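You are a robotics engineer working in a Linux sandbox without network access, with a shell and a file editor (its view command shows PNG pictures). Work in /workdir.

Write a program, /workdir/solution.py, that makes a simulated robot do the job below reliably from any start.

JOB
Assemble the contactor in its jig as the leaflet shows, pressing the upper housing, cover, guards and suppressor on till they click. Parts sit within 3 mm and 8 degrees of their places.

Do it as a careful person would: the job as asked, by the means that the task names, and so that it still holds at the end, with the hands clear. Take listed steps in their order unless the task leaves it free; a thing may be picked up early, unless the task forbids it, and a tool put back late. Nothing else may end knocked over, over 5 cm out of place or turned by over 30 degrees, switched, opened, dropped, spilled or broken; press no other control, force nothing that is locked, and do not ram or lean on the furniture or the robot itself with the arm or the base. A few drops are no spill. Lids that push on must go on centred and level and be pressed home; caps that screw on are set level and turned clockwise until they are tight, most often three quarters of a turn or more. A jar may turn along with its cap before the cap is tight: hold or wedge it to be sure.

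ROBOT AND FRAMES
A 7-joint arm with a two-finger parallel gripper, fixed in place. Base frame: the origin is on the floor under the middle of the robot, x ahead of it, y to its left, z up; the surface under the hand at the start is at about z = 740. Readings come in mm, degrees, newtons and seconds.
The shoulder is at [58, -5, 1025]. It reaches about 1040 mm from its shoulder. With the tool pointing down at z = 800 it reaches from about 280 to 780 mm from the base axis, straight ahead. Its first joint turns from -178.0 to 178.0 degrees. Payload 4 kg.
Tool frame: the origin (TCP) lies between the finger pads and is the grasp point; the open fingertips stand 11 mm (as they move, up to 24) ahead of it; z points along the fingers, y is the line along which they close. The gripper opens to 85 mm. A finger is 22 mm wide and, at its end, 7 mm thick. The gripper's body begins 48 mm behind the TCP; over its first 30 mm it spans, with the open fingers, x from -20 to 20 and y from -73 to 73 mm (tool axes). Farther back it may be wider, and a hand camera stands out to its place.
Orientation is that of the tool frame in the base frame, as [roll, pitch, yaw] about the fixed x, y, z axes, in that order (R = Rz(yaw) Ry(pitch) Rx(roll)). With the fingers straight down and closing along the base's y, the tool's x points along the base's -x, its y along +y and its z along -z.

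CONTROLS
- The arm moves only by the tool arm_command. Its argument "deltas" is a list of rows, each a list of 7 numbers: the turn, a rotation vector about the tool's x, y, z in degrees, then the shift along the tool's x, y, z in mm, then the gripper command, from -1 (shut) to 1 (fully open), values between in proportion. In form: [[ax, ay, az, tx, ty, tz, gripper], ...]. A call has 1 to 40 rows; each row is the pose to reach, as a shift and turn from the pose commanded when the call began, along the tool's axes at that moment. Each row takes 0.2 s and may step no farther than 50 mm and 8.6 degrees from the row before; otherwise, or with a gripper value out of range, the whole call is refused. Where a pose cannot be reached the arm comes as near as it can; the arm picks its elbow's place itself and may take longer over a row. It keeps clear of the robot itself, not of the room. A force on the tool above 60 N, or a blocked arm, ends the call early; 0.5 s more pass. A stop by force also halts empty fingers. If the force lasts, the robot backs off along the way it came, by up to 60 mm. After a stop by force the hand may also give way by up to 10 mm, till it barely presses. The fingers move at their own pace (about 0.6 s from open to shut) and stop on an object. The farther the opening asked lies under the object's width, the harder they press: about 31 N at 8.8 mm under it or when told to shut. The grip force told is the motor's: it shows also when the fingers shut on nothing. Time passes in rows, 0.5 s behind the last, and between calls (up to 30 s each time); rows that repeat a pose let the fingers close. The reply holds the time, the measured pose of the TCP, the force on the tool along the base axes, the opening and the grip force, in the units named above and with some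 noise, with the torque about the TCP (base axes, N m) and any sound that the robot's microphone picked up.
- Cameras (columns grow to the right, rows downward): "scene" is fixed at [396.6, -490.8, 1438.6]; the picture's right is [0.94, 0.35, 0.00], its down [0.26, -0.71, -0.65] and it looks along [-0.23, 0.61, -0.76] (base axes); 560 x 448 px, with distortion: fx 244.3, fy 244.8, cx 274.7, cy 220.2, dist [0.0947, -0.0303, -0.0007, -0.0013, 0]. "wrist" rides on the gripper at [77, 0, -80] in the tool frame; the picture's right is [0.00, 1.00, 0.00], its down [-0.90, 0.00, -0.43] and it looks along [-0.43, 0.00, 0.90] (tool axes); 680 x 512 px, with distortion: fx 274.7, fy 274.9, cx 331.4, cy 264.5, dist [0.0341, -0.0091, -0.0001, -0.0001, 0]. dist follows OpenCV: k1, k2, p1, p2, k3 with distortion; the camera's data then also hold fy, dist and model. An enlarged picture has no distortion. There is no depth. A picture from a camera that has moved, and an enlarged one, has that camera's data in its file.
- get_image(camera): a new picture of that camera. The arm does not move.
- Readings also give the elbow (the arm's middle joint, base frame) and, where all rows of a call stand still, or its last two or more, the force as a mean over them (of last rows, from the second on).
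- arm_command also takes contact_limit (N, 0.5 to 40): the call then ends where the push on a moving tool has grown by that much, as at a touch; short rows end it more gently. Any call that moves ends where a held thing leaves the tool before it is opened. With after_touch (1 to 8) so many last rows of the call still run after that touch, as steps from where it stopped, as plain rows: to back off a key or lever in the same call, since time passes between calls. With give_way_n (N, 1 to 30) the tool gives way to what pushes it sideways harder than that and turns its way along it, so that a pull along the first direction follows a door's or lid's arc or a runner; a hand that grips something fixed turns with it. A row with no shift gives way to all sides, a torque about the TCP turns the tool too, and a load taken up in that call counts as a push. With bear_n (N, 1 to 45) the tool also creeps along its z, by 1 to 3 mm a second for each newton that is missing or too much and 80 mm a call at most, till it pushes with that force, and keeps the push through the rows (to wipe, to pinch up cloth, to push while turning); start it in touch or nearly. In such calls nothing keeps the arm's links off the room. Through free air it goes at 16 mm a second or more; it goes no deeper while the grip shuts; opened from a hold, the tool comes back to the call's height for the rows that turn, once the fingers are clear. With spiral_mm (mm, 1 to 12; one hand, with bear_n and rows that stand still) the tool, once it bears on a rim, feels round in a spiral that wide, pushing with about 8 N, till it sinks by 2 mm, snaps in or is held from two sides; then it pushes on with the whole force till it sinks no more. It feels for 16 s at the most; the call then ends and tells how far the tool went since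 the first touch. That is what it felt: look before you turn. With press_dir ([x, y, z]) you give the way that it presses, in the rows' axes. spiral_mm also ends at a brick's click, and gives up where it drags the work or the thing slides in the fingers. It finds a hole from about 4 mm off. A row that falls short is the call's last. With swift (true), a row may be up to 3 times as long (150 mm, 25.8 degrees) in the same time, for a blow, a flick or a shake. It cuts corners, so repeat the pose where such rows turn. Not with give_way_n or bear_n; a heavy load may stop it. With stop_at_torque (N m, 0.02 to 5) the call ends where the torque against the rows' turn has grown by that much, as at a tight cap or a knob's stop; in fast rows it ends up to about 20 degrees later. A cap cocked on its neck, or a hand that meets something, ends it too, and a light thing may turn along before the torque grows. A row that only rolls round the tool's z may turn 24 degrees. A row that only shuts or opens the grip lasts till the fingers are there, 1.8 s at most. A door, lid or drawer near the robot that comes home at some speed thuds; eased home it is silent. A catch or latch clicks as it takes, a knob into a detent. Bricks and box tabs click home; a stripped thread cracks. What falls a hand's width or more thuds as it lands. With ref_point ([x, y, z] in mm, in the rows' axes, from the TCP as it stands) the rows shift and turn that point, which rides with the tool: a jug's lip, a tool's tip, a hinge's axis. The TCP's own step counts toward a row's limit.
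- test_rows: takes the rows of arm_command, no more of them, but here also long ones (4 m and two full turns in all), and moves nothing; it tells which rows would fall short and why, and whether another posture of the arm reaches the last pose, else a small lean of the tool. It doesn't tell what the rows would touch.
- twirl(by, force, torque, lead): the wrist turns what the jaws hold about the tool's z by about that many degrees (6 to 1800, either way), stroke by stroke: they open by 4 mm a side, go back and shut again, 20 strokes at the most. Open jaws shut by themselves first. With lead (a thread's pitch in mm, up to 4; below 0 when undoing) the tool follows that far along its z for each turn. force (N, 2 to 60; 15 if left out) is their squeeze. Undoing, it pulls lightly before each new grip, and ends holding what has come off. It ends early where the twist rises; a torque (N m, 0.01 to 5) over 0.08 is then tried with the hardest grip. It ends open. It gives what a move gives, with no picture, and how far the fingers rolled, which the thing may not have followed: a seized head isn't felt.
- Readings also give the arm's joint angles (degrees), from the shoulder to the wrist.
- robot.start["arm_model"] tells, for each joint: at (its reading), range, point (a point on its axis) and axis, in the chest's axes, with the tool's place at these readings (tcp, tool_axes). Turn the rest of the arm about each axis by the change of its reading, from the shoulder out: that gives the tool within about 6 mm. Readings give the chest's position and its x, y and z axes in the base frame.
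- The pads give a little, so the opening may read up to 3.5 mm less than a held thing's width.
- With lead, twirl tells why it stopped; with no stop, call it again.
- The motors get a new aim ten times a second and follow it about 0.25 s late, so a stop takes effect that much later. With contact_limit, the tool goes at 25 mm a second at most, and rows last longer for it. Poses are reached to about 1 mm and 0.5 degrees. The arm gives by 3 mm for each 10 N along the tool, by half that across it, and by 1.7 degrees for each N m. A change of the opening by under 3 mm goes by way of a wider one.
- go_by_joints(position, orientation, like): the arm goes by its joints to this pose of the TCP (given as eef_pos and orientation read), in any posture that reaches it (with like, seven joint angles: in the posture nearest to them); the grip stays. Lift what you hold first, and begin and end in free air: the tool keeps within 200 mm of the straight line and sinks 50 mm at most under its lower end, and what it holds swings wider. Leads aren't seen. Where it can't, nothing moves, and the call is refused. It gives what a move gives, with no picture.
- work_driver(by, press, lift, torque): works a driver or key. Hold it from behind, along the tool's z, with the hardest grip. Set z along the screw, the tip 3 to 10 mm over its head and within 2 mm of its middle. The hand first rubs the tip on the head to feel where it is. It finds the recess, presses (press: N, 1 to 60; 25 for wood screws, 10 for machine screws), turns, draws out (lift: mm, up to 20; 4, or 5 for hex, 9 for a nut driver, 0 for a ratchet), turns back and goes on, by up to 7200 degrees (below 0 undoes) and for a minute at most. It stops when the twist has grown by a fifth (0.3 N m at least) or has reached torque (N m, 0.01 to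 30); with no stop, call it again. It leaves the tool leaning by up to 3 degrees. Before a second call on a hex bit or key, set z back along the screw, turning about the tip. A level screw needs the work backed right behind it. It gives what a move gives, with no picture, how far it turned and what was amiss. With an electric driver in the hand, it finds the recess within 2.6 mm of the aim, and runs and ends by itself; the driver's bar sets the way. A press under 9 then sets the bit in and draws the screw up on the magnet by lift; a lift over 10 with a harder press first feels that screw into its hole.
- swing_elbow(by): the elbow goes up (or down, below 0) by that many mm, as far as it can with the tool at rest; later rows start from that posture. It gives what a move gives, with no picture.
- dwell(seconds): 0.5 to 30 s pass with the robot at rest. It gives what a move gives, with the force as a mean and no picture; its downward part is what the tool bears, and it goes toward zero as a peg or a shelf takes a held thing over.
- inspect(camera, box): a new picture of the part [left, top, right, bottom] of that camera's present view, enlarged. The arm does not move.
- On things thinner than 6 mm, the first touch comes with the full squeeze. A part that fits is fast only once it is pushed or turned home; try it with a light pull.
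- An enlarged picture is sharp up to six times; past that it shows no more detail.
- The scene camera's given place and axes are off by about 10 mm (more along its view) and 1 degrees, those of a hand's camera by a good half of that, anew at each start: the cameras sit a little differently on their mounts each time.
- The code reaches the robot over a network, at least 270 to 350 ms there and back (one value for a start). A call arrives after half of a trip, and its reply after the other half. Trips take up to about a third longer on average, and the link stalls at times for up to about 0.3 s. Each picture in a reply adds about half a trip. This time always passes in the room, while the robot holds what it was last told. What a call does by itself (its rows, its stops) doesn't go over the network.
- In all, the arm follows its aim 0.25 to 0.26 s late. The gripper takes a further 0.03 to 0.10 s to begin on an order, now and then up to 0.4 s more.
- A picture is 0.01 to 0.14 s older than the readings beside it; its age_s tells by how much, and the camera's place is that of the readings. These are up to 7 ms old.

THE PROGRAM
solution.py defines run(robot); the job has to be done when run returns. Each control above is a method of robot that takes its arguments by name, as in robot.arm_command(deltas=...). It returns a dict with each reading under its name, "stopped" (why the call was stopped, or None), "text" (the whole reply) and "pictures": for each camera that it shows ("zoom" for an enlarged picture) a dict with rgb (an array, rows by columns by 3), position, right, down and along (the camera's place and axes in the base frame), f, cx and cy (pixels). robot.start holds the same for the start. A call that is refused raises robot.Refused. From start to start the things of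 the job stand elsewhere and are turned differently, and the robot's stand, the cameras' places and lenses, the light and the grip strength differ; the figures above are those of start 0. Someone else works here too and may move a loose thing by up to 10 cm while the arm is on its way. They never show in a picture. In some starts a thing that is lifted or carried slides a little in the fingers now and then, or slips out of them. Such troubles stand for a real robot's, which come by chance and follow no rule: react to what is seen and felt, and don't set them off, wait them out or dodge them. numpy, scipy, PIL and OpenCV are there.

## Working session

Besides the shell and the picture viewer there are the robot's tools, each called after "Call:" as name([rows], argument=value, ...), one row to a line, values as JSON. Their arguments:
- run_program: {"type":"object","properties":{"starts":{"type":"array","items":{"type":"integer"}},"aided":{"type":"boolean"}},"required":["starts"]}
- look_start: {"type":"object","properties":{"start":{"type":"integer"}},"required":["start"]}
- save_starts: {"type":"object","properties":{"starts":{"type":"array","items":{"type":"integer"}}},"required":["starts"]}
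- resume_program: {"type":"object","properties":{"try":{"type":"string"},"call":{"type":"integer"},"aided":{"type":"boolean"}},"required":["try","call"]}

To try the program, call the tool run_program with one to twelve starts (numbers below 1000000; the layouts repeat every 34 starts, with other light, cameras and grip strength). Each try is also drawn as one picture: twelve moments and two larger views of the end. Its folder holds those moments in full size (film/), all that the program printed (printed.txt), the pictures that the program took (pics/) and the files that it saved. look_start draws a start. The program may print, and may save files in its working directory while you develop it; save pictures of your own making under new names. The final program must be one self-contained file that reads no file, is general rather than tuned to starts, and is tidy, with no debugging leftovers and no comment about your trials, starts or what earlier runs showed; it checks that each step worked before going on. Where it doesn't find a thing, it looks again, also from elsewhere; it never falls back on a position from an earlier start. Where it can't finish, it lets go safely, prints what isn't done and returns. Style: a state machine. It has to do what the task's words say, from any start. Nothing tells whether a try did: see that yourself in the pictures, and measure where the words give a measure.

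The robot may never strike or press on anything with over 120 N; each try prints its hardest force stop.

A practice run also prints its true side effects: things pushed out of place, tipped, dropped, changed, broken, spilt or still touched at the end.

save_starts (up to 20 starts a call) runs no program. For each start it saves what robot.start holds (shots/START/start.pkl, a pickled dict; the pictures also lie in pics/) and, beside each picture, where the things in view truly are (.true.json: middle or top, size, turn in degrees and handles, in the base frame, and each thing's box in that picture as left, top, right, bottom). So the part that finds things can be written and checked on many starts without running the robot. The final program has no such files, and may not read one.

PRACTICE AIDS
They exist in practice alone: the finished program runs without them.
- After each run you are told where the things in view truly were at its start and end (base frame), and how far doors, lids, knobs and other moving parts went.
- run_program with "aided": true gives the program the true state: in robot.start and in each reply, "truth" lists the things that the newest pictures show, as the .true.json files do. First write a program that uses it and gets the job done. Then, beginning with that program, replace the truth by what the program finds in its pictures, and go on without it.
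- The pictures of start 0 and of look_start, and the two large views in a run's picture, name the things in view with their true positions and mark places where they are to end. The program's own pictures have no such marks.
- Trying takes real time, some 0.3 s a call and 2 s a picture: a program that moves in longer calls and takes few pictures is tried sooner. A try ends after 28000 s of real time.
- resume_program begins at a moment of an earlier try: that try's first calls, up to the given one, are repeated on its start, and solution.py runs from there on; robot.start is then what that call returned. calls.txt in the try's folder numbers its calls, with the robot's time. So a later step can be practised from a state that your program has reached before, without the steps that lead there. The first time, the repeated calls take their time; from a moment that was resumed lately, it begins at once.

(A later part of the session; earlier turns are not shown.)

```bash
cd /workdir && cat src/1_head.py src/2_shapes.py
```

```text
"""Assemble the CK-25 contactor in its jig, in the order of the leaflet.

Every part is known by a small model of blocks. The hand camera is calibrated on the jig, and
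parts are found and measured by fitting the edges of their models to its pictures. A planner picks
grasps that are free both where a part lies and where it goes, and sets a part down in between if
it has to be righted or brought nearer. A state machine (class Job) takes each part from the
table to its seat and checks every step by sight and by touch.

Lengths are in mm, angles in degrees, forces in newtons. Poses are 4 x 4 matrices.
"""
import collections
import enum
import functools
import itertools
import math
from dataclasses import dataclass

import cv2
import numpy as np
from numpy.lib.stride_tricks import sliding_window_view
from scipy.optimize import least_squares
from scipy.spatial import ConvexHull
from scipy.spatial.transform import Rotation


# ---------------------------------------------------------------- poses

def pose(xyz=(0, 0, 0), rx=0, ry=0, rz=0):
    T = np.eye(4)
    T[:3, :3] = Rotation.from_euler('xyz', [rx, ry, rz], degrees=True).as_matrix()
    T[:3, 3] = xyz
    return T


def inv(T):
    out = np.eye(4)
    out[:3, :3] = T[:3, :3].T
    out[:3, 3] = -T[:3, :3].T @ T[:3, 3]
    return out


def apply(T, points):
    return np.asarray(points, float) @ T[:3, :3].T + T[:3, 3]


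def shifted(T, by):
    out = T.copy()
    out[:3, 3] += by
    return out


def twisted(T, twist, about):
    """T shifted by twist[:3] and turned by the rotation vector twist[3:] (radians) about a point."""
    out = np.eye(4)
    out[:3, :3] = Rotation.from_rotvec(twist[3:]).as_matrix()
    out[:3, 3] = about + twist[:3] - out[:3, :3] @ about
    return out @ T


def turn_between(A, B):
    """The rotation vector, in the outer frame, that takes the axes of A to those of B."""
    return Rotation.from_matrix(B[:3, :3] @ A[:3, :3].T).as_rotvec(degrees=True)


def norm(v):
    return float(np.linalg.norm(v))


def unit(v):
    return v / np.maximum(np.linalg.norm(v, axis=-1, keepdims=True), 1e-9)


def wrap(angle):
    return (angle + 180) % 360 - 180


def heading(v):
    return math.degrees(math.atan2(v[1], v[0]))


def lean(axis):
    """The angle between a unit vector and the vertical line."""
    return math.degrees(math.acos(min(1.0, abs(axis[2]))))


UP = np.array([0.0, 0.0, 1.0])


# ---------------------------------------------------------------- models of the things

BLACK, GREY, WHITE, CREAM, COPPER, BRASS, GREEN, BLUE, STEEL, PLAIN = range(10)
FACES = ((0, 2, 3, 1), (4, 5, 7, 6), (0, 1, 5, 4), (2, 6, 7, 3), (0, 4, 6, 2), (1, 3, 7, 5))


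def span(size):
    return size if isinstance(size, tuple) else (-size, size)


def spans(size):
    """A half width gives one span about the middle; a list [from, to] gives it and its mirror image."""
    return [tuple(size), (-size[1], -size[0])] if isinstance(size, list) else [span(size)]


def blocks(x, y, z, colour, bevel=0.4, taper=(0, 0), funnel=False):
    """Blocks as (eight corners, colour, bevel). taper draws the top face in; funnel: on the inner side only."""
    def drawn_in(ends, by):
        inner = [not funnel or abs(end) < abs(other) for end, other in (ends, ends[::-1])]
        return ends, (ends[0] + by * inner[0], ends[1] - by * inner[1])

    out = []
    for xs, ys in itertools.product(spans(x), spans(y)):
        levels = zip(drawn_in(xs, taper[0]), drawn_in(ys, taper[1]), z)
        out.append((np.array([(a, b, c) for xs, ys, c in levels for b in ys for a in xs], float), colour, bevel))
    return out


def patches(x, y, z, colour=PLAIN):
    """Level rectangles (labels, mouths of pockets) as (outline, colour)."""
    return [(np.array([(a, c, z), (b, c, z), (b, d, z), (a, d, z)], float), colour)
            for (a, b), (c, d) in itertools.product(spans(x), spans(y))]


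def labels(x, y, z, colour):
    """Upright rectangles on the two sides that face along y, as (outline, colour)."""
    outline = np.array([(x, y, z[0]), (-x, y, z[0]), (-x, y, z[1]), (x, y, z[1])], float)
    return [(outline, colour), (outline * (-1, -1, 1), colour)]


def disc(x, y, z, radius, colour=PLAIN):
    a = np.linspace(0, 2 * math.pi, 12, endpoint=False)
    radius *= 1.025
    return [(np.c_[x + radius * np.cos(a), y + radius * np.sin(a), np.full(12, z)], colour)]


def stations(a, b, pitch, margin=0.0):
    """Evenly spread points on the line from a to b; with no margin, its ends are among them."""
    length = norm(b - a)
    if margin == 0:
        return np.linspace(a, b, math.ceil(length / pitch) + 1)
    if length <= 2 * margin:
        return (a + b)[None] / 2
    n = max(1, round((length - 2 * margin) / pitch))
    return a + (margin + (np.arange(n) + 0.5) / n * (length - 2 * margin))[:, None] * (b - a) / length


class Shape:
    """A thing as convex blocks, flat marks and wire, with sample points on its edges and faces."""

    def __init__(self, solids, marks=(), wires=()):
        self.corners = np.array([s[0] for s in solids])
        self.bounds = np.array([self.corners.min((0, 1)), self.corners.max((0, 1))])
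        self.middle = self.bounds.mean(0)
        self.radius = norm(self.bounds[1] - self.middle)
        self.see_through = bool(wires)
        quads = self.corners[:, FACES]
        self.normals = unit(np.cross(quads[:, :, 2] - quads[:, :, 0], quads[:, :, 3] - quads[:, :, 1]))
        self.offsets = (self.normals * quads[:, :, 0]).sum(-1)
        self.pitch = float(np.clip(self.radius / 16, 1.0, 6.0))
        self.skin = np.concatenate([self._grid(q, float(np.clip(self.radius / 20, 1.5, 7)), 0)
                                    for q in quads.reshape(-1, 4, 3)])
        self.skin = self.skin[~self.contains(self.skin, -0.3)]
        self._sample_edges([] if wires else solids, marks, wires)
        self._sample_faces(solids, marks)

    @staticmethod
    def _grid(quad, pitch, margin):
        near, far = stations(quad[0], quad[1], pitch, margin), stations(quad[3], quad[2], pitch, margin)
        far = far[np.linspace(0, len(far) - 1, len(near)).round().astype(int)]
        return np.concatenate([stations(a, b, pitch, margin) for a, b in zip(near, far)])

    def _sample_edges(self, solids, marks, wires):
        rows = []                       # point, direction, both faces' normals, bevel, wire radius
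        for (corners, _, bevel), normals in zip(solids, self.normals):
            for f, g in itertools.combinations(range(6), 2):
                ends, a, b = corners[sorted(set(FACES[f]) & set(FACES[g]))], normals[f], normals[g]
                if len(ends) == 2 and norm(ends[1] - ends[0]) > 2.2:
                    for p in stations(*ends, self.pitch, 0.8):
                        on_a, on_b, beyond = self.contains(p + [0.2 * a - 0.1 * b, 0.2 * b - 0.1 * a, 0.3 * (a + b)])
                        if not (on_a or on_b):
                            rows.append((*p, *unit(ends[1] - ends[0]), *a, *b, bevel, 0))
                        elif beyond and on_a != on_b:       # the block stands on a wider one: an inner corner
                            rows.append((*p, *unit(ends[1] - ends[0]), *(-a if on_a else a), *(-b if on_b else b), 0, 0))
        for outline, _ in marks:
            normal = unit(np.cross(outline[1] - outline[0], outline[2] - outline[1]))
            for a, b in zip(outline, np.roll(outline, -1, 0)):
                rows += [(*p, *unit(b - a), *normal, *normal, 0, 0) for p in stations(a, b, self.pitch, 0.5)]
        for line, radius in wires:
            rows += [(*(a + b) / 2, *unit(b - a), *UP, *UP, 0, side * radius)
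                     for a, b in zip(line, line[1:]) for side in (-1, 1)]
        rows = np.array(rows).reshape(-1, 14)
        self.edge, self.along, self.face_a, self.face_b = np.split(rows[:, :12], 4, 1)
        self.bevel, self.wire = rows[:, 12], rows[:, 13]

    def _sample_faces(self, solids, marks):
        rows = np.array([(*p, *normal, colour)
                         for (corners, colour, _), normals in zip(solids, self.normals)
                         for face, normal in zip(FACES, normals)
                         for p in self._grid(corners[list(face)], 1.6 * self.pitch, 0.5)]).reshape(-1, 7)
        for outline, colour in marks:
            low, high = outline.min(0), outline.max(0)
            rows[np.all((rows[:, :3] > low - 0.8) & (rows[:, :3] < high + 0.8), 1), 6] = PLAIN
            inset = np.minimum((high - low) / 2 - 0.1, 0.8)
            rows[np.all((rows[:, :3] > low + inset) & (rows[:, :3] < high - inset), 1), 6] = colour
        rows = rows[(rows[:, 6] != PLAIN) & ~self.contains(rows[:, :3] + 0.3 * rows[:, 3:6])]
        self.spot, self.spot_normal, self.spot_colour = rows[:, :3], rows[:, 3:6], rows[:, 6].astype(int)

    def contains(self, points, margin=0.0):
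        depth = np.einsum('kfi,ni->nkf', self.normals, points) - self.offsets
        return (depth.max(2) < margin).any(1)

    def hides(self, points, eye, margin=0.0):
        """Which of the points the blocks hide from the eye (all in the shape's own frame)."""
        if self.see_through or not len(points):
            return np.zeros(len(points), bool)
        planes = self.normals.transpose(1, 0, 2).reshape(-1, 3).astype(np.float32)
        offsets = (self.offsets.T.reshape(-1) + margin).astype(np.float32)
        start = (planes @ points.T.astype(np.float32) - offsets[:, None]).reshape(6, -1, len(points))
        rate = (planes @ eye.astype(np.float32) - offsets).reshape(6, -1, 1) - start
        cut = -start / np.where(np.abs(rate) < 1e-6, 1e-6, rate)
        enter = np.where(rate < -1e-6, cut, 0).max(0)
        leave = np.where(rate >= -1e-6, cut, 1).min(0)
        return (np.maximum(enter, 0) < np.minimum(leave, 1)).any(0)


def ring(radius, z):
    a = np.linspace(0, 2 * math.pi, 49)
    return np.c_[radius * np.cos(a), radius * np.sin(a), np.full(49, z)]


POLES = (-15.0, 0.0, 15.0)

JIG = Shape(blocks(65, 49.6, (0, 10), GREY, 0.6) + blocks(46.5, [27.5, 35.5], (10, 17), WHITE, 0)
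            + blocks(46.5, [27.5, 35.5], (17, 20), WHITE, 0, (0, 2.4), True)
            + blocks([38.5, 46.5], 27.5, (10, 17), WHITE, 0)
            + blocks([38.5, 46.5], 27.5, (17, 20), WHITE, 0, (2.4, 0), True),
            patches(38, (-47.5, -38.5), 10, BRASS))
LONG_RACK = Shape(blocks(16, 62, (0, 10), WHITE), [m for y in (-40, 0, 40) for m in patches(5.5, (y - 3, y + 3), 10)])
SHORT_RACK = Shape(blocks(22, 12.2, (0, 8), WHITE), patches(7.7, 4.7, 8))
LEAFLET = Shape(blocks(210, (0, 196), (0, 270), PLAIN, 0, (0, 192), True))
FINGER = Shape(blocks(11, (0, 7), (-37.5, 0), PLAIN) + blocks(8, (7, 13), (-45, -7.5), PLAIN)
               + blocks(14, (0, 33), (-75, -37.5), PLAIN))
LOWER = Shape(blocks(38, 27, (0, 3), BLACK) + blocks([26.5, 38], 27, (3, 34), BLACK)
              + blocks([15, 26.5], [23.5, 27], (3, 34), BLACK) + blocks(15, [23.5, 27], (3, 12.5), BLACK)
              + blocks([26.5, 34], 23, (34, 46), BLACK, 2) + blocks([19.5, 26.5], [8.5, 12.5], (3, 44), BLACK, 1.5))
CORE = Shape(blocks(26, 8, (0, 10), GREY, 0.2) + blocks([18, 26], 8, (10, 29), GREY, 0.1)
             + blocks(7, 8, (10, 29), GREY, 0.1) + blocks([18, 26], 8, (29, 30), GREY, 0, (1.1, 1.2))
             + blocks(7, 8, (29, 30), GREY, 0, (1.1, 1.2)))
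COIL = Shape(blocks(17, 19, (0, 2), WHITE) + blocks(16, 18, (2, 17), COPPER, 1) + blocks(17, 19, (17, 19), WHITE)
             + blocks([9, 13.4], 2, (19, 22.8), WHITE, 1) + blocks(2, [9.2, 13.4], (19, 22.8), WHITE, 1),
             patches(7.5, 8.5, 19))
SPRING = Shape(blocks(15.5, 5, (0, 14), STEEL) + blocks(5, 15.5, (0, 14), STEEL)
               + blocks(11.7, 11.7, (0, 14), STEEL), wires=[(ring(14.6, z), 0.85) for z in (1, 5, 9, 13)])
CARRIER = Shape(blocks([18, 26], 8, (0, 8), GREY, 0.8) + blocks(7, 8, (0, 8), GREY, 0.8) + blocks(26, 8, (8, 16), GREY)
                + blocks(10, 21, (16, 24), CREAM, 0) + blocks(10, 21, (24, 33), CREAM, 0, (2.3, 2)),
                [m for y in POLES for m in patches(5.3, (y - 2.8, y + 2.8), 33)])
UPPER = Shape(blocks(38, 27, (0, 21), BLACK) + blocks(45, 27, (21, 30), BLACK, 0.7)
              + blocks([12, 22], [20, 24], (30, 36), BLACK, 1.3),
              [m for y in POLES for m in patches([27.6, 42.4], (y - 5.9, y + 5.9), 30)] + patches(10.8, 21.8, 30)
              + labels(26, 27, (5.3, 18.8), PLAIN))
TERMINAL = Shape(blocks((2, 14), 4.5, (0, 1), BRASS, 0, (-1, -1)) + blocks((1, 15), 5.5, (1, 17), BRASS, 0.3)
                 + blocks((-15, 1), 4, (6.3, 9), COPPER), disc(8, 0, 17.3, 4) + disc(-11.7, 0, 9.4, 2.7))
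BRIDGE = Shape(blocks(5, 2.5, (0, 8), CREAM, 0.6) + blocks(18, 4, (8, 10.4), COPPER)
               + blocks(6, 4, (10.4, 22), CREAM, 0.9))
COVER = Shape(blocks(25, [24.3, 27], (0, 22), GREY) + blocks([22, 25], 24.3, (4, 22), GREY)
              + blocks(25, 27, (22, 30), GREY, 0.8),
              patches(18, [15, 22], 30, WHITE) + patches(7.3, 4.3, 30))
GUARD = Shape(blocks(9.5, [23, 27], (0, 15), GREEN, 0.6) + blocks(9.5, [6.3, 8.7], (2, 15), GREEN)
              + blocks(9.5, 27, (15, 19), GREEN, 0.7), [m for y in POLES for m in disc(0, y, 19, 3.3)])
SUPPRESSOR = Shape(blocks(7, 4, (0, 5), PLAIN) + blocks(14, 9, (5, 20), BLUE, 1), disc(0, 0, 20.2, 2))


class Kind:
    """A kind of part: its model, its telling colour, and in how many turns about z it is the same."""

    def __init__(self, name, shape, colour=PLAIN, folds=2):
        self.name, self.shape, self.colour = name, shape, colour
        self.twins = [pose(rz=360 / folds * k) for k in range(folds)]
        if shape.see_through:
            self.twins += [T @ pose((0, 0, shape.bounds[1, 2]), rx=180) for T in self.twins]
        self.axes = [np.arange(low + 0.5, high) for low, high in np.round(shape.bounds.T * 2) / 2]
        self.filled = np.array([shape.contains(np.array(list(itertools.product([x], *self.axes[1:]))))
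                                for x in self.axes[0]]).reshape([len(a) for a in self.axes])
        self.centre = np.array([a[i].mean() for a, i in zip(self.axes, np.nonzero(self.filled))])
        self.rests = self._rests()
        top = (shape.spot_colour == colour) & (shape.spot_normal[:, 2] > 0.9)
        self.colour_area = max(60, top.sum() * (1.6 * shape.pitch) ** 2)

    def _rests(self):
        """The poses in which the part can lie on a level surface; the first one is upright."""
        corners, rests = self.shape.corners.reshape(-1, 3), []
        for down in sorted(ConvexHull(corners).equations[:, :3], key=lambda n: n[2]):
            T = np.eye(4)
            T[:3, :3] = Rotation.align_vectors([-UP], [down])[0].as_matrix()
            T[:3, 3] = -np.r_[apply(T, self.centre)[:2], apply(T, corners)[:, 2].min()]
            foot = apply(T, corners)[apply(T, corners)[:, 2] < 0.05, :2]
            footing = -ConvexHull(foot).equations[:, 2].max() / apply(T, self.centre)[2]
            if footing > 0.05 and not (rests and self.rest_of(T, rests)[1] < 12):
                rests.append(T)
        return rests

    def rest_of(self, T, rests=None):
        """The number of the rest that a pose is nearest to, and by how many degrees it is tilted from it."""
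        likeness = [max(T[2, :3] @ (rest @ twin)[2, :3] for twin in self.twins) for rest in rests or self.rests]
        return int(np.argmax(likeness)), math.degrees(math.acos(min(1.0, max(likeness))))

    def turns(self, step, rest=0):
        """The turns about the vertical that it takes to try every look of the part."""
        round_, folds = self.shape.see_through, len(self.twins)
        return [pose(rz=a) for a in range(0, (1 if round_ else 360 // folds) if rest == 0 else 360, step)]


KINDS = {kind.name: kind for kind in (
    Kind('lower housing', LOWER), Kind('core', CORE), Kind('coil', COIL, COPPER),
    Kind('spring', SPRING, folds=12), Kind('carrier', CARRIER, CREAM), Kind('upper housing', UPPER),
    Kind('terminal', TERMINAL, COPPER, 1), Kind('bridge', BRIDGE, COPPER), Kind('cover', COVER),
    Kind('guard', GUARD, GREEN), Kind('suppressor', SUPPRESSOR, BLUE))}


@dataclass(eq=False)
class Thing:
    """A part as last seen."""
    kind: Kind
    pose: np.ndarray
    score: float = 0.0

    @property
    def middle(self):
        return apply(self.pose, self.kind.shape.middle)

    @property
    def body(self):
        return self.kind.shape, self.pose

    @property
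    def upright(self):
        rest, tilt = self.kind.rest_of(self.pose)
        return rest == 0 and tilt < 2

    def overlaps(self, other):
        """Whether two sightings claim the same room."""
        if norm(self.middle - other.middle) > self.kind.shape.radius + other.kind.shape.radius:
            return False
        for a, b in ((self, other), (other, self)):
            points = apply(inv(b.pose) @ a.pose, a.kind.shape.skin[::8])
            if np.mean(np.all((points > b.kind.shape.bounds[0] - 1) & (points < b.kind.shape.bounds[1] + 1), 1)) > 0.25:
                return True
        return False


def fingertip(opening):
    """How far the fingertips stand ahead of the TCP."""
    return np.sqrt(57.15 ** 2 - (opening / 2 - 5.5) ** 2) - 32.9


def fingers(tool, opening):
    return [(FINGER, tool @ pose(rz=side) @ pose((0, opening / 2, fingertip(opening)))) for side in (0, 180)]
```

```bash
cd /workdir && cat src/3_vision.py
```

```text
# ---------------------------------------------------------------- measuring in pictures

# Per colour: the middle and the spread of log brightness, log red/green and log green/blue, against the table.
COLOURS = np.array([[-1.9, 0.0, 0.0, 0.75, 0.25, 0.25], [-0.6, -0.05, -0.08, 0.3, 0.09, 0.1],
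                    [0.0, 0.0, 0.02, 0.25, 0.07, 0.08], [-0.2, 0.03, 0.2, 0.35, 0.07, 0.09],
                    [-0.6, 0.55, 0.6, 0.6, 0.25, 0.4], [-0.35, 0.13, 0.8, 0.5, 0.11, 0.45],
                    [-0.5, -0.8, 0.4, 0.6, 0.4, 0.25], [-0.9, -0.55, -0.6, 0.6, 0.35, 0.3],
                    [-0.3, 0.0, 0.0, 0.45, 0.1, 0.12]], np.float32)
ON_TABLE = (30, 30, 0.25, 0.25, 0.25, 30)       # how far a fit may stray: shifts, then turns
FREE = (30, 30, 30, 30, 30, 30)
FAINT_EDGE = 0.03
TABLE, TABLE_SLACK = 740.0, 5.0


class View:
    """One enlarged picture with the pose of the camera (x right, y down, z ahead) that took it."""

    def __init__(self, picture, camera, cast, hand=()):
        self.rgb, self.camera, self.hand = picture['rgb'], camera, list(hand)
        self.f, self.centre = picture['f'], np.array([picture['cx'], picture['cy']])
        self.size = np.array(self.rgb.shape[1::-1])
        self.log = np.log(cv2.GaussianBlur(self.rgb.astype(np.float32), (0, 0), 0.7) + 25)
        self.white = (cast * np.percentile(self.rgb[::4, ::4, 1], 85)).astype(np.float32)

    @property
    def eye(self):
        return self.camera[:3, 3]

    def project(self, points):
        q = (points - self.eye) @ self.camera[:3, :3]
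        return q[..., :2] / np.maximum(q[..., 2:], 1) * self.f + self.centre

    def shows(self, points, margin=3):
        uv = self.project(points)
        return np.all((uv > margin) & (uv < self.size - 1 - margin), -1)

    def scale(self, point):
        """Pixels per mm at a point."""
        return self.f / max((point - self.eye) @ self.camera[:3, 2], 1)

    def on_level(self, uv, z):
        ray = np.concatenate([(uv - self.centre) / self.f, np.ones(np.shape(uv)[:-1] + (1,))], -1)
        ray = ray @ self.camera[:3, :3].T
        return self.eye + ray * (z - self.eye[2]) / ray[..., 2:]

    def swung(self, T, source, target):
        """The pose T, swung about the eye from the direction of one point to that of another."""
        axis = np.cross(unit(source - self.eye), unit(target - self.eye))
        return twisted(T, np.r_[0, 0, 0, unit(axis) * math.asin(norm(axis))], self.eye)

    def sample(self, image, points):
        uv = self.project(points).astype(np.float32).reshape(len(points), -1, 2)
        values = cv2.remap(image, uv[..., 0], uv[..., 1], cv2.INTER_LINEAR, borderMode=cv2.BORDER_REPLICATE)
        return values.reshape(points.shape[:-1] + image.shape[2:])

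    def likeness(self, rgb):
        """How much each pixel looks like each colour, from 0 to 1 (colours first)."""
        c = np.log((rgb + 6) / self.white)
        features = np.stack([c[..., 1], c[..., 0] - c[..., 1], c[..., 1] - c[..., 2]], -1)
        return np.stack([np.exp(-0.5 * np.square(np.square((features - k[:3]) / k[3:]).sum(-1) / 2.5))
                         for k in COLOURS])

    def colours(self):
        return self.likeness(cv2.GaussianBlur(self.rgb.astype(np.float32), (0, 0), 0.8))

    def lines(self):
        """A mask of the clear edges in the picture, one pixel wide."""
        gx, gy = ((cv2.Sobel(self.log, -1, *order) * 250).astype(np.int16) for order in ((1, 0), (0, 1)))
        return cv2.Canny(gx, gy, 2000 * FAINT_EDGE, 4000 * FAINT_EDGE, L2gradient=True) > 0


def hidden(view, points, blockers):
    out = ~view.shows(points)
    rays = unit(points - view.eye)
    for shape, T in view.hand + list(blockers):
        centre = apply(T, shape.middle) - view.eye
        near = ~out & (centre @ centre - np.square(rays @ centre) < (shape.radius + 1) ** 2)
        if near.any():
            back = inv(T)
            out[near] = shape.hides(apply(back, points[near]), apply(back, view.eye), 0.1)
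    return out


def visible_edges(view, shape, T, blockers=(), every=1):
    """Points on the edges in sight: place, direction, direction across (as seen) and weight."""
    eye = apply(inv(T), view.eye)
    point, along, a, b, bevel, wire = (v[::every] for v in (shape.edge, shape.along, shape.face_a,
                                                            shape.face_b, shape.bevel, shape.wire))
    sight = unit(eye - point)
    across = np.cross(sight, along)
    foreshortening = np.linalg.norm(across, axis=1)
    across = unit(across)
    facing_a, facing_b = (sight * a).sum(1), (sight * b).sum(1)
    outline = facing_a * facing_b < 0
    out_a, out_b = (across * a).sum(1), (across * b).sum(1)
    cut = np.where(outline, np.where(np.abs(out_a) < np.abs(out_b), out_a, out_b), (out_a + out_b) / 2)
    seen = (foreshortening > 0.35) & ((np.maximum(facing_a, facing_b) > 0.1) | (wire != 0))
    seen[seen] = ~shape.hides((point + 0.25 * (a + b))[seen], eye)
    point = apply(T, point + (wire - bevel * cut)[:, None] * across)
    seen[seen] = ~hidden(view, (point + 0.5 * (a + b) @ T[:3, :3].T)[seen], blockers)
    weight = np.where(outline | (np.abs(a - b).sum(1) == 0), 1.0, 0.3) * foreshortening
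    return point[seen], along[seen] @ T[:3, :3].T, across[seen] @ T[:3, :3].T, weight[seen]


def visible_spots(view, shape, T, blockers=(), every=1):
    """Points on the faces in sight: place, colour and weight."""
    eye = apply(inv(T), view.eye)
    point, normal = shape.spot[::every], shape.spot_normal[::every]
    facing = (unit(eye - point) * normal).sum(1)
    point = point + 0.3 * normal
    seen = facing > 0.25
    seen[seen] = ~shape.hides(point[seen], eye)
    point = apply(T, point)
    seen[seen] = ~hidden(view, point[seen], blockers)
    return point[seen], shape.spot_colour[::every][seen], facing[seen]


class Edges:
    """The steps in brightness or colour that a picture has near each visible edge of a model."""

    def __init__(self, view, shape, T, reach, blockers=()):
        self.point, along, self.across, self.weight = visible_edges(view, shape, T, blockers)
        self.pixel = 1 / view.scale(apply(T, shape.middle))
        step = max(0.6 * self.pixel, reach / 20)
        count = int(reach / step) + 3
        self.offset = np.zeros((len(self.point), 2 * count - 3))
        self.strength = self.offset.copy()
        if not len(self.point):
            return
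        offsets = np.arange(-count, count + 1) * step
        lengthwise = np.linspace(-0.4, 0.4, 3) * shape.pitch
        grid = (self.point[:, None, None] + offsets[:, None, None] * self.across[:, None, None]
                + lengthwise[:, None] * along[:, None, None])
        profile = view.sample(view.log, grid).mean(2)
        slope = np.sqrt(np.square(profile[:, 2:] - profile[:, :-2]).mean(2))
        before, here, after = slope[:, :-2], slope[:, 1:-1], slope[:, 2:]
        peak = (here >= before) & (here > after) & (here > FAINT_EDGE / 2)
        fraction = 0.5 * (before - after) / np.minimum(before - 2 * here + after, -1e-9)
        self.offset = offsets[2:-2] + np.clip(fraction, -0.5, 0.5) * step
        self.strength = np.where(peak, here / (here + 2 * FAINT_EDGE), 0)

    def nearest(self, expected, spread):
        """The likeliest step for each point: its offset and how much it counts."""
        merit = self.strength * np.exp(-0.5 * np.square((self.offset - expected[:, None]) / spread))
        rows, best = np.arange(len(merit)), merit.argmax(1)
        return self.offset[rows, best], merit[rows, best] * self.weight

    def jacobian(self, about):
        return np.c_[self.across, np.cross(self.point - about, self.across)]


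def stiffness(slack, axes):
    """The weight that holds a twist near zero, from its slack along and about the given axes."""
    rotate = np.kron(np.eye(2), axes)
    return rotate @ np.diag(1 / np.square(np.r_[slack[:3], np.radians(slack[3:])])) @ rotate.T


def fit(views, shape, T, slack=ON_TABLE, axes=np.eye(3), blockers=(), reach=2.5, anchor=None):
    """Draw the pose T onto the edges in the pictures; slack tells how far it may stray from the anchor."""
    anchor = T if anchor is None else anchor
    prior = stiffness(slack, axes)
    for reach in (reach, reach / 2, reach / 3):
        about = apply(T, shape.middle)
        found = [Edges(view, shape, T, max(reach, 2.5 / view.scale(about)), blockers) for view in views]
        if sum(len(edges.point) for edges in found) < 10:
            break
        strayed = np.r_[about - apply(anchor, shape.middle), np.radians(turn_between(anchor, T))]
        twist = np.zeros(6)
        for share in (0.7, 0.5, 0.35, 0.25):
            left, right = prior.copy(), -prior @ strayed
            for edges in found:
                J, spread = edges.jacobian(about), max(share * reach, 0.2, 0.8 * edges.pixel)
                offset, weight = edges.nearest(J @ twist, spread)
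                left += J.T * weight @ J / (4 * spread ** 2)
                right += J.T * weight @ offset / (4 * spread ** 2)
            twist = np.linalg.solve(left, right)
        T = twisted(T, twist, about)
    return T


def agreement(view, shape, T, blockers=()):
    """How well the picture bears out the edges and the colours of a model, from 0 to 1 each."""
    spread = max(0.35, 1.0 / view.scale(apply(T, shape.middle)))
    edges = Edges(view, shape, T, 3 * spread, blockers)
    if len(edges.point) < 10:
        return 0.0, 0.0
    edge = edges.nearest(np.zeros(len(edges.point)), spread)[1].sum() / edges.weight.sum()
    if shape.see_through:
        edge = min(1.0, 1.35 * edge)        # thin bright wire shows only part of its edges
    point, colour, weight = visible_spots(view, shape, T, blockers)
    if len(point) < 4:
        return edge, edge
    u, v = view.project(point).round().astype(int).T
    like = view.colours[colour, v, u] * weight
    shares = [(like[colour == c].sum(), weight[colour == c].sum()) for c in set(colour)]
    return edge, sum(a / b ** 0.5 for a, b in shares) / sum(b ** 0.5 for _, b in shares)


class Window:
    """A small copy of a picture round a point, as layers: edges in twelve directions, then the colours."""

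    def __init__(self, view, shape, centre, within, known=()):
        self.view, self.shape, self.centre = view, shape, centre
        self.zoom = min(1.0, 1 / (float(np.clip(shape.radius / 20, 0.8, 2.2)) * view.scale(centre)))
        self.slide = int(within * view.scale(centre) * self.zoom) + 1
        half = self.slide + int(1.5 * (shape.radius + 8) * view.scale(centre) * self.zoom)
        self.origin = view.project(centre) - half / self.zoom

        def shrunk(image):
            return cv2.warpAffine(cv2.GaussianBlur(image.astype(np.float32), (0, 0), 0.45 / self.zoom),
                                  self.zoom * np.c_[np.eye(2), -self.origin], (2 * half + 1,) * 2,
                                  borderMode=cv2.BORDER_REPLICATE)

        rgb = shrunk(view.rgb)
        gx, gy = (cv2.Sobel(np.log(rgb + 25), -1, *order) / 4 for order in ((1, 0), (0, 1)))
        total = np.sqrt((gx * gx + gy * gy).mean(2)) + 1e-6
        strength, colours = total ** 2 / (total ** 2 + (3 * FAINT_EDGE) ** 2), view.likeness(rgb)
        if known:           # what the known things account for counts less
            strength *= 1 - 0.8 * shrunk(distance_from_edges(view, known, known) < 0.9 / self.zoom)
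            colours *= 1 - 0.6 * shrunk(distance_from(view, [body for body in known if body[0] is shape]) < 2)
        layers = []
        for angle in np.arange(12) * math.pi / 12:
            part = np.sqrt(np.square(gx * math.cos(angle) + gy * math.sin(angle)).mean(2))
            layers.append(cv2.GaussianBlur((part / total) ** 8 * strength, (0, 0), 0.8) * 1.3)
        self.patches = sliding_window_view(np.concatenate([layers, colours]), (2 * self.slide + 1,) * 2, (1, 2))

    def scores(self, T, blockers=(), turns=(np.eye(4),)):
        """For each turn of the pose T, how well the model matches as it slides over the window."""
        view = self.view
        point, along, _, weight = visible_edges(view, self.shape, T, blockers, 2)
        spot, colour, facing = visible_spots(view, self.shape, T, blockers, 4)
        facing = facing / np.sqrt(np.bincount(colour, facing)[colour]) if len(spot) else facing
        trust = min(1.0, weight.sum() * self.shape.pitch / (3 * self.shape.radius)) ** 0.5     # a small outline fits anywhere
        weight = np.r_[0.75 * trust * weight / weight.sum(), 0.25 * facing / facing.sum()].astype(np.float32)
        for turn in turns:
            uv = view.project(apply(turn, np.r_[point, spot]))
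            run = view.project(apply(turn, point + along)) - uv[:len(point)]
            layer = np.r_[np.round(np.arctan2(run[:, 0], -run[:, 1]) * 12 / math.pi).astype(int) % 12, 12 + colour]
            corner = np.round((uv - self.origin) * self.zoom).astype(int) - self.slide
            u, v = np.clip(corner, 0, self.patches.shape[1] - 1).T
            yield np.tensordot(weight, self.patches[layer, v, u], 1)

    def search(self, poses, blockers=(), keep=1, spins=(0,), level=True):
        """The best matches, as (score, pose), of the poses spun about the vertical or else the line of sight."""
        view = self.view
        axis = UP if level else unit(view.eye - self.centre)
        turns = [twisted(np.eye(4), np.r_[0, 0, 0, math.radians(spin) * axis], self.centre) for spin in spins]
        found = []
        for T in poses:
            score, turn = max(zip(self.scores(T, blockers, turns), turns), key=lambda pair: pair[0].max())
            shift = (np.array(np.unravel_index(score.argmax(), score.shape)[::-1]) - self.slide) / self.zoom
            middle = apply(turn @ T, self.shape.middle)
            moved = view.on_level(view.project(middle) + shift, middle[2])
            found.append((score.max(), shifted(turn @ T, moved - middle) if level else view.swung(turn @ T, middle, moved)))
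        return sorted(found, key=lambda pair: -pair[0])[:keep]


def search(view, shape, poses, within, blockers=(), keep=1, spins=(0,)):
    centre = np.mean([apply(T, shape.middle) for T in poses], 0)
    return Window(view, shape, centre, within).search(poses, blockers, keep, spins)


def calibrate(shots, mount, jig):
    """The camera's mount on the tool and the jig's pose, from pictures of the jig: (tool pose, view) each."""
    corners = np.array(list(itertools.product((-50, 50), (-40, 40), (10, 20))), float)
    sightings = []
    for tool, view in shots:
        view.camera = tool @ mount
        T = search(view, JIG, [jig], 32)[0][1]
        T = fit([view], JIG, fit([view], JIG, T, FREE, reach=4), FREE, reach=1.5)
        if agreement(view, JIG, T)[0] > 0.33:
            sightings.append((tool, apply(inv(view.camera) @ T, corners)))
    if len(sightings) < 4:
        return None

    def poses(x):
        return mount @ pose(x[:3], *x[3:6]), pose((*jig[:2, 3] + x[6:8], TABLE + x[8]), rz=heading(jig[:, 0]) + x[9])

    def misfit(x):
        on_tool, T = poses(x)
        expected = np.array([apply(inv(tool @ on_tool) @ T, corners) for tool, _ in sightings])
        seen = np.array([points for _, points in sightings])
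        return np.r_[(np.cross(unit(seen), expected) / 0.3).ravel() / 2, x / [8, 8, 8, 2, 2, 2, 30, 30, TABLE_SLACK, 10]]

    best = least_squares(misfit, np.zeros(10), loss='soft_l1')
    return (*poses(best.x), 0.6 * math.sqrt(3 * np.mean(np.square(best.fun[:-10]))))


def distance_from(view, bodies):
    """For each pixel, how many pixels away the nearest of the bodies shows."""
    free = np.ones(view.size[::-1], np.uint8)
    for shape, T in bodies:
        corners = apply(T, shape.corners)
        ahead = ((corners - view.eye) @ view.camera[:3, 2]).min(1) > 5
        for outline in np.round(view.project(corners[ahead])).astype(np.int32):
            cv2.fillConvexPoly(free, cv2.convexHull(outline), 0)
    return cv2.distanceTransform(free, cv2.DIST_L2, 3)


def distance_from_edges(view, bodies, blockers):
    """For each pixel, how many pixels away the nearest edge of the bodies shows."""
    free = np.ones(view.size[::-1], np.uint8)
    for shape, T in bodies:
        point, along = visible_edges(view, shape, T, [body for body in blockers if body[1] is not T])[:2]
        strokes = view.project(point[:, None] + [[-0.7], [0.7]] * along[:, None] * shape.pitch)
        cv2.polylines(free, list(np.round(strokes).astype(np.int32)), False, 0)
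    return cv2.distanceTransform(free, cv2.DIST_L2, 3)


def completeness(view, shape, T, others):
    """The share of the picture's edges, on and round a model, that the model accounts for."""
    scale = view.scale(apply(T, shape.middle))
    away = distance_from(view, [(shape, T)])
    lines = view.lines & (away < 7 * scale) & ((away == 0) | (distance_from(view, view.hand + others) > 2 + scale))
    on_edge = distance_from_edges(view, [(shape, T)], others)[lines] < 1.1 + 0.25 * scale
    return (2 * on_edge.sum() + (away[lines] < 1.5 + 0.5 * scale).sum()) / (3 * lines.sum() + 3)


def grade(views, shape, T, blockers=()):
    """How well the pictures bear out a thing that is held or built in, from 0 to 1."""
    return float(np.mean([np.dot(agreement(view, shape, T, blockers), (0.75, 0.25)) for view in views]))


def merit(views, shape, T, others):
    """How well a loose part explains the pictures, from 0 to 1; a part that is mostly hidden counts less."""
    points = apply(T, shape.skin[::12])
    shown = np.array([1.001 - hidden(view, points + 1.5 * unit(view.eye - points), others).mean() for view in views])
    scores = [0.65 * grade([view], shape, T, others) + 0.35 * completeness(view, shape, T, others) for view in views]
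    return min(1, 0.25 + np.sort(shown)[-2:].mean()) * float(np.average(scores, weights=shown ** 2))


def best(things):
    return max(things, key=lambda thing: thing.score)


def polish(views, kind, T, slack, others, judge=merit, axes=np.eye(3), stride=2.0):
    """Fit the pose T to the pictures, starting also from either side of it, for as long as that does better."""
    def fitted(start):
        pose_ = fit(views, kind.shape, start, slack, axes, others, anchor=T)
        return Thing(kind, pose_, judge(views, kind.shape, pose_, others))

    found = fitted(T)
    ways = [way for way in found.pose[:3, :3].T if np.abs(way @ axes) @ np.minimum(slack[:3], 2) > 1.2]
    for _ in range(3):
        other = best([found] + [fitted(shifted(found.pose, side * stride * way)) for way in ways for side in (-1, 1)])
        found, gain = other, other.score - found.score
        if gain < 0.01:
            break
    return found


def match(views, kind, poses, within, others):
    """The best sighting of a part that lies level in about one of the poses."""
    found = [Thing(kind, poses[0])]
    for score, T in search(views[0], kind.shape, poses, within, others, 2, (-5, 0, 5)):
        if score > 0.2:
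            T = fit(views, kind.shape, T, blockers=others)
            found.append(Thing(kind, T, merit(views, kind.shape, T, others)))
    found = best(found)
    return polish(views, kind, found.pose, ON_TABLE, others) if found.score > 0.42 else found


def lying(kind, place, level, rest):
    """Poses of a part in one of its rests, turned every way, with its middle over a place."""
    poses = [turn @ kind.rests[rest] for turn in kind.turns(15, rest)]
    return [shifted(T, np.r_[place[:2] - apply(T, kind.shape.middle)[:2], level]) for T in poses]


def tumbled(kind, middle, sight):
    """Poses of a part that show each of its sides along a line of sight."""
    height = np.linspace(-1, 1, 162)[1:-1]
    sides = np.c_[np.sqrt(1 - height ** 2)[:, None] * np.c_[np.cos(2.4 * np.arange(160)), np.sin(2.4 * np.arange(160))], height]
    poses = []
    for side in sides[[side[0] >= max((twin[0, :3] @ side for twin in kind.twins)) - 0.01 for side in sides]]:
        T = np.eye(4)
        T[:3, :3] = Rotation.align_vectors([sight], [side])[0].as_matrix()
        poses.append(shifted(T, middle - apply(T, kind.shape.middle)))
    return poses


def triangulated(windows, T):
    """The pose T, as the first window shows it, moved along the line of sight to where the others match best."""
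    middle = apply(T, windows[0].shape.middle)
    shifts = np.arange(-40, 41)[:, None] * unit(middle - windows[0].view.eye)
    total = 0
    for window in windows:
        centred = window.view.swung(T, middle, window.centre)
        uv = (window.view.project(middle + shifts) - window.view.project(window.centre)) * window.zoom + window.slide
        scores = cv2.dilate(next(window.scores(centred)), np.ones((3, 3), np.uint8))
        total = total + cv2.remap(scores, uv[None].astype(np.float32), None, cv2.INTER_LINEAR)[0]
    return total.max(), shifted(T, shifts[total.argmax()])


def match_freely(views, kind, middle, within, others, hints):
    """The sightings of a part that may lie tilted in any way, near a point or about as the hints tell."""
    shape, reach = kind.shape, max(3.0, kind.shape.radius / 10)
    windows, rough = [Window(view, shape, middle, within, others) for view in views], []
    for i, window in enumerate(windows):
        poses = tumbled(kind, middle, unit(window.view.eye - middle))
        rough += [triangulated(windows[i:] + windows[:i], T)
                  for _, T in window.search(poses, (), 40, range(0, 360, 8), level=False)]
    found = []
    for T in hints + [T for _, T in sorted(rough, key=lambda pair: -pair[0])[:14]]:
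        T = fit(views, shape, fit(views, shape, T, FREE, blockers=others, reach=1.5 * reach), FREE, blockers=others, reach=reach)
        found.append(Thing(kind, T, merit(views, shape, T, others)))
    return [polish(views, kind, thing.pose, FREE, others) for thing in sorted(found, key=lambda thing: -thing.score)[:3]]


def peaks(image, width, floor, apart, most):
    """The highest spots of an image, smoothed over width, that lie apart from each other."""
    image = cv2.GaussianBlur(image.astype(np.float32), (0, 0), width / 2.5)
    found = []
    while len(found) < most and image.max() > floor:
        v, u = np.unravel_index(image.argmax(), image.shape)
        found.append(np.array([u, v], float))
        cv2.circle(image, (int(u), int(v)), int(apart), 0, -1)
    return found


def clues(view, kind, level, free, by_colour):
    """Places in the free part of a picture where a part may lie: patches of its colour, or any outline."""
    scale = view.scale(view.on_level(view.size / 2, level))
    brush = np.ones((2 * int(3 * scale) + 1,) * 2, np.uint8)
    blobs = cv2.dilate((view.lines & free).astype(np.uint8), brush)
    cv2.drawContours(blobs, cv2.findContours(blobs, cv2.RETR_EXTERNAL, cv2.CHAIN_APPROX_SIMPLE)[0], -1, 1, -1)
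    blobs = (cv2.erode(blobs, brush) > 0) & free
    width = kind.colour_area ** 0.5 if by_colour else 1.2 * kind.shape.radius
    found = peaks(view.colours[kind.colour] * blobs if by_colour else blobs, scale * width, 0.2,
                  scale * kind.shape.radius * 0.9, 10)
    return [view.on_level(uv, level + kind.shape.bounds[1, 2] * 0.6) for uv in found]


def in_sight(view, thing):
    return not hidden(view, apply(thing.pose, thing.kind.shape.corners.reshape(-1, 3)), ()).any()


def find_jig(view):
    """The jig's pose in a wide picture, found from its yellow label; None if it is not there."""
    found, label = (0.4, None), (0, 43, 0)
    for uv in peaks(view.colours[BRASS], 12, 0.1, 30, 12):
        place = np.r_[view.on_level(uv, TABLE + 10)[:2], TABLE]
        if norm(place[:2]) < 900:
            poses = [pose(place, rz=yaw) @ pose(label) for yaw in range(0, 360, 6)]
            T = fit([view], JIG, search(view, JIG, poses, 30)[0][1], (30, 30, 10, 0.3, 0.3, 30), reach=5)
            found = max(found, (grade([view], JIG, T), T), key=lambda pair: pair[0])
    return found[1]
```

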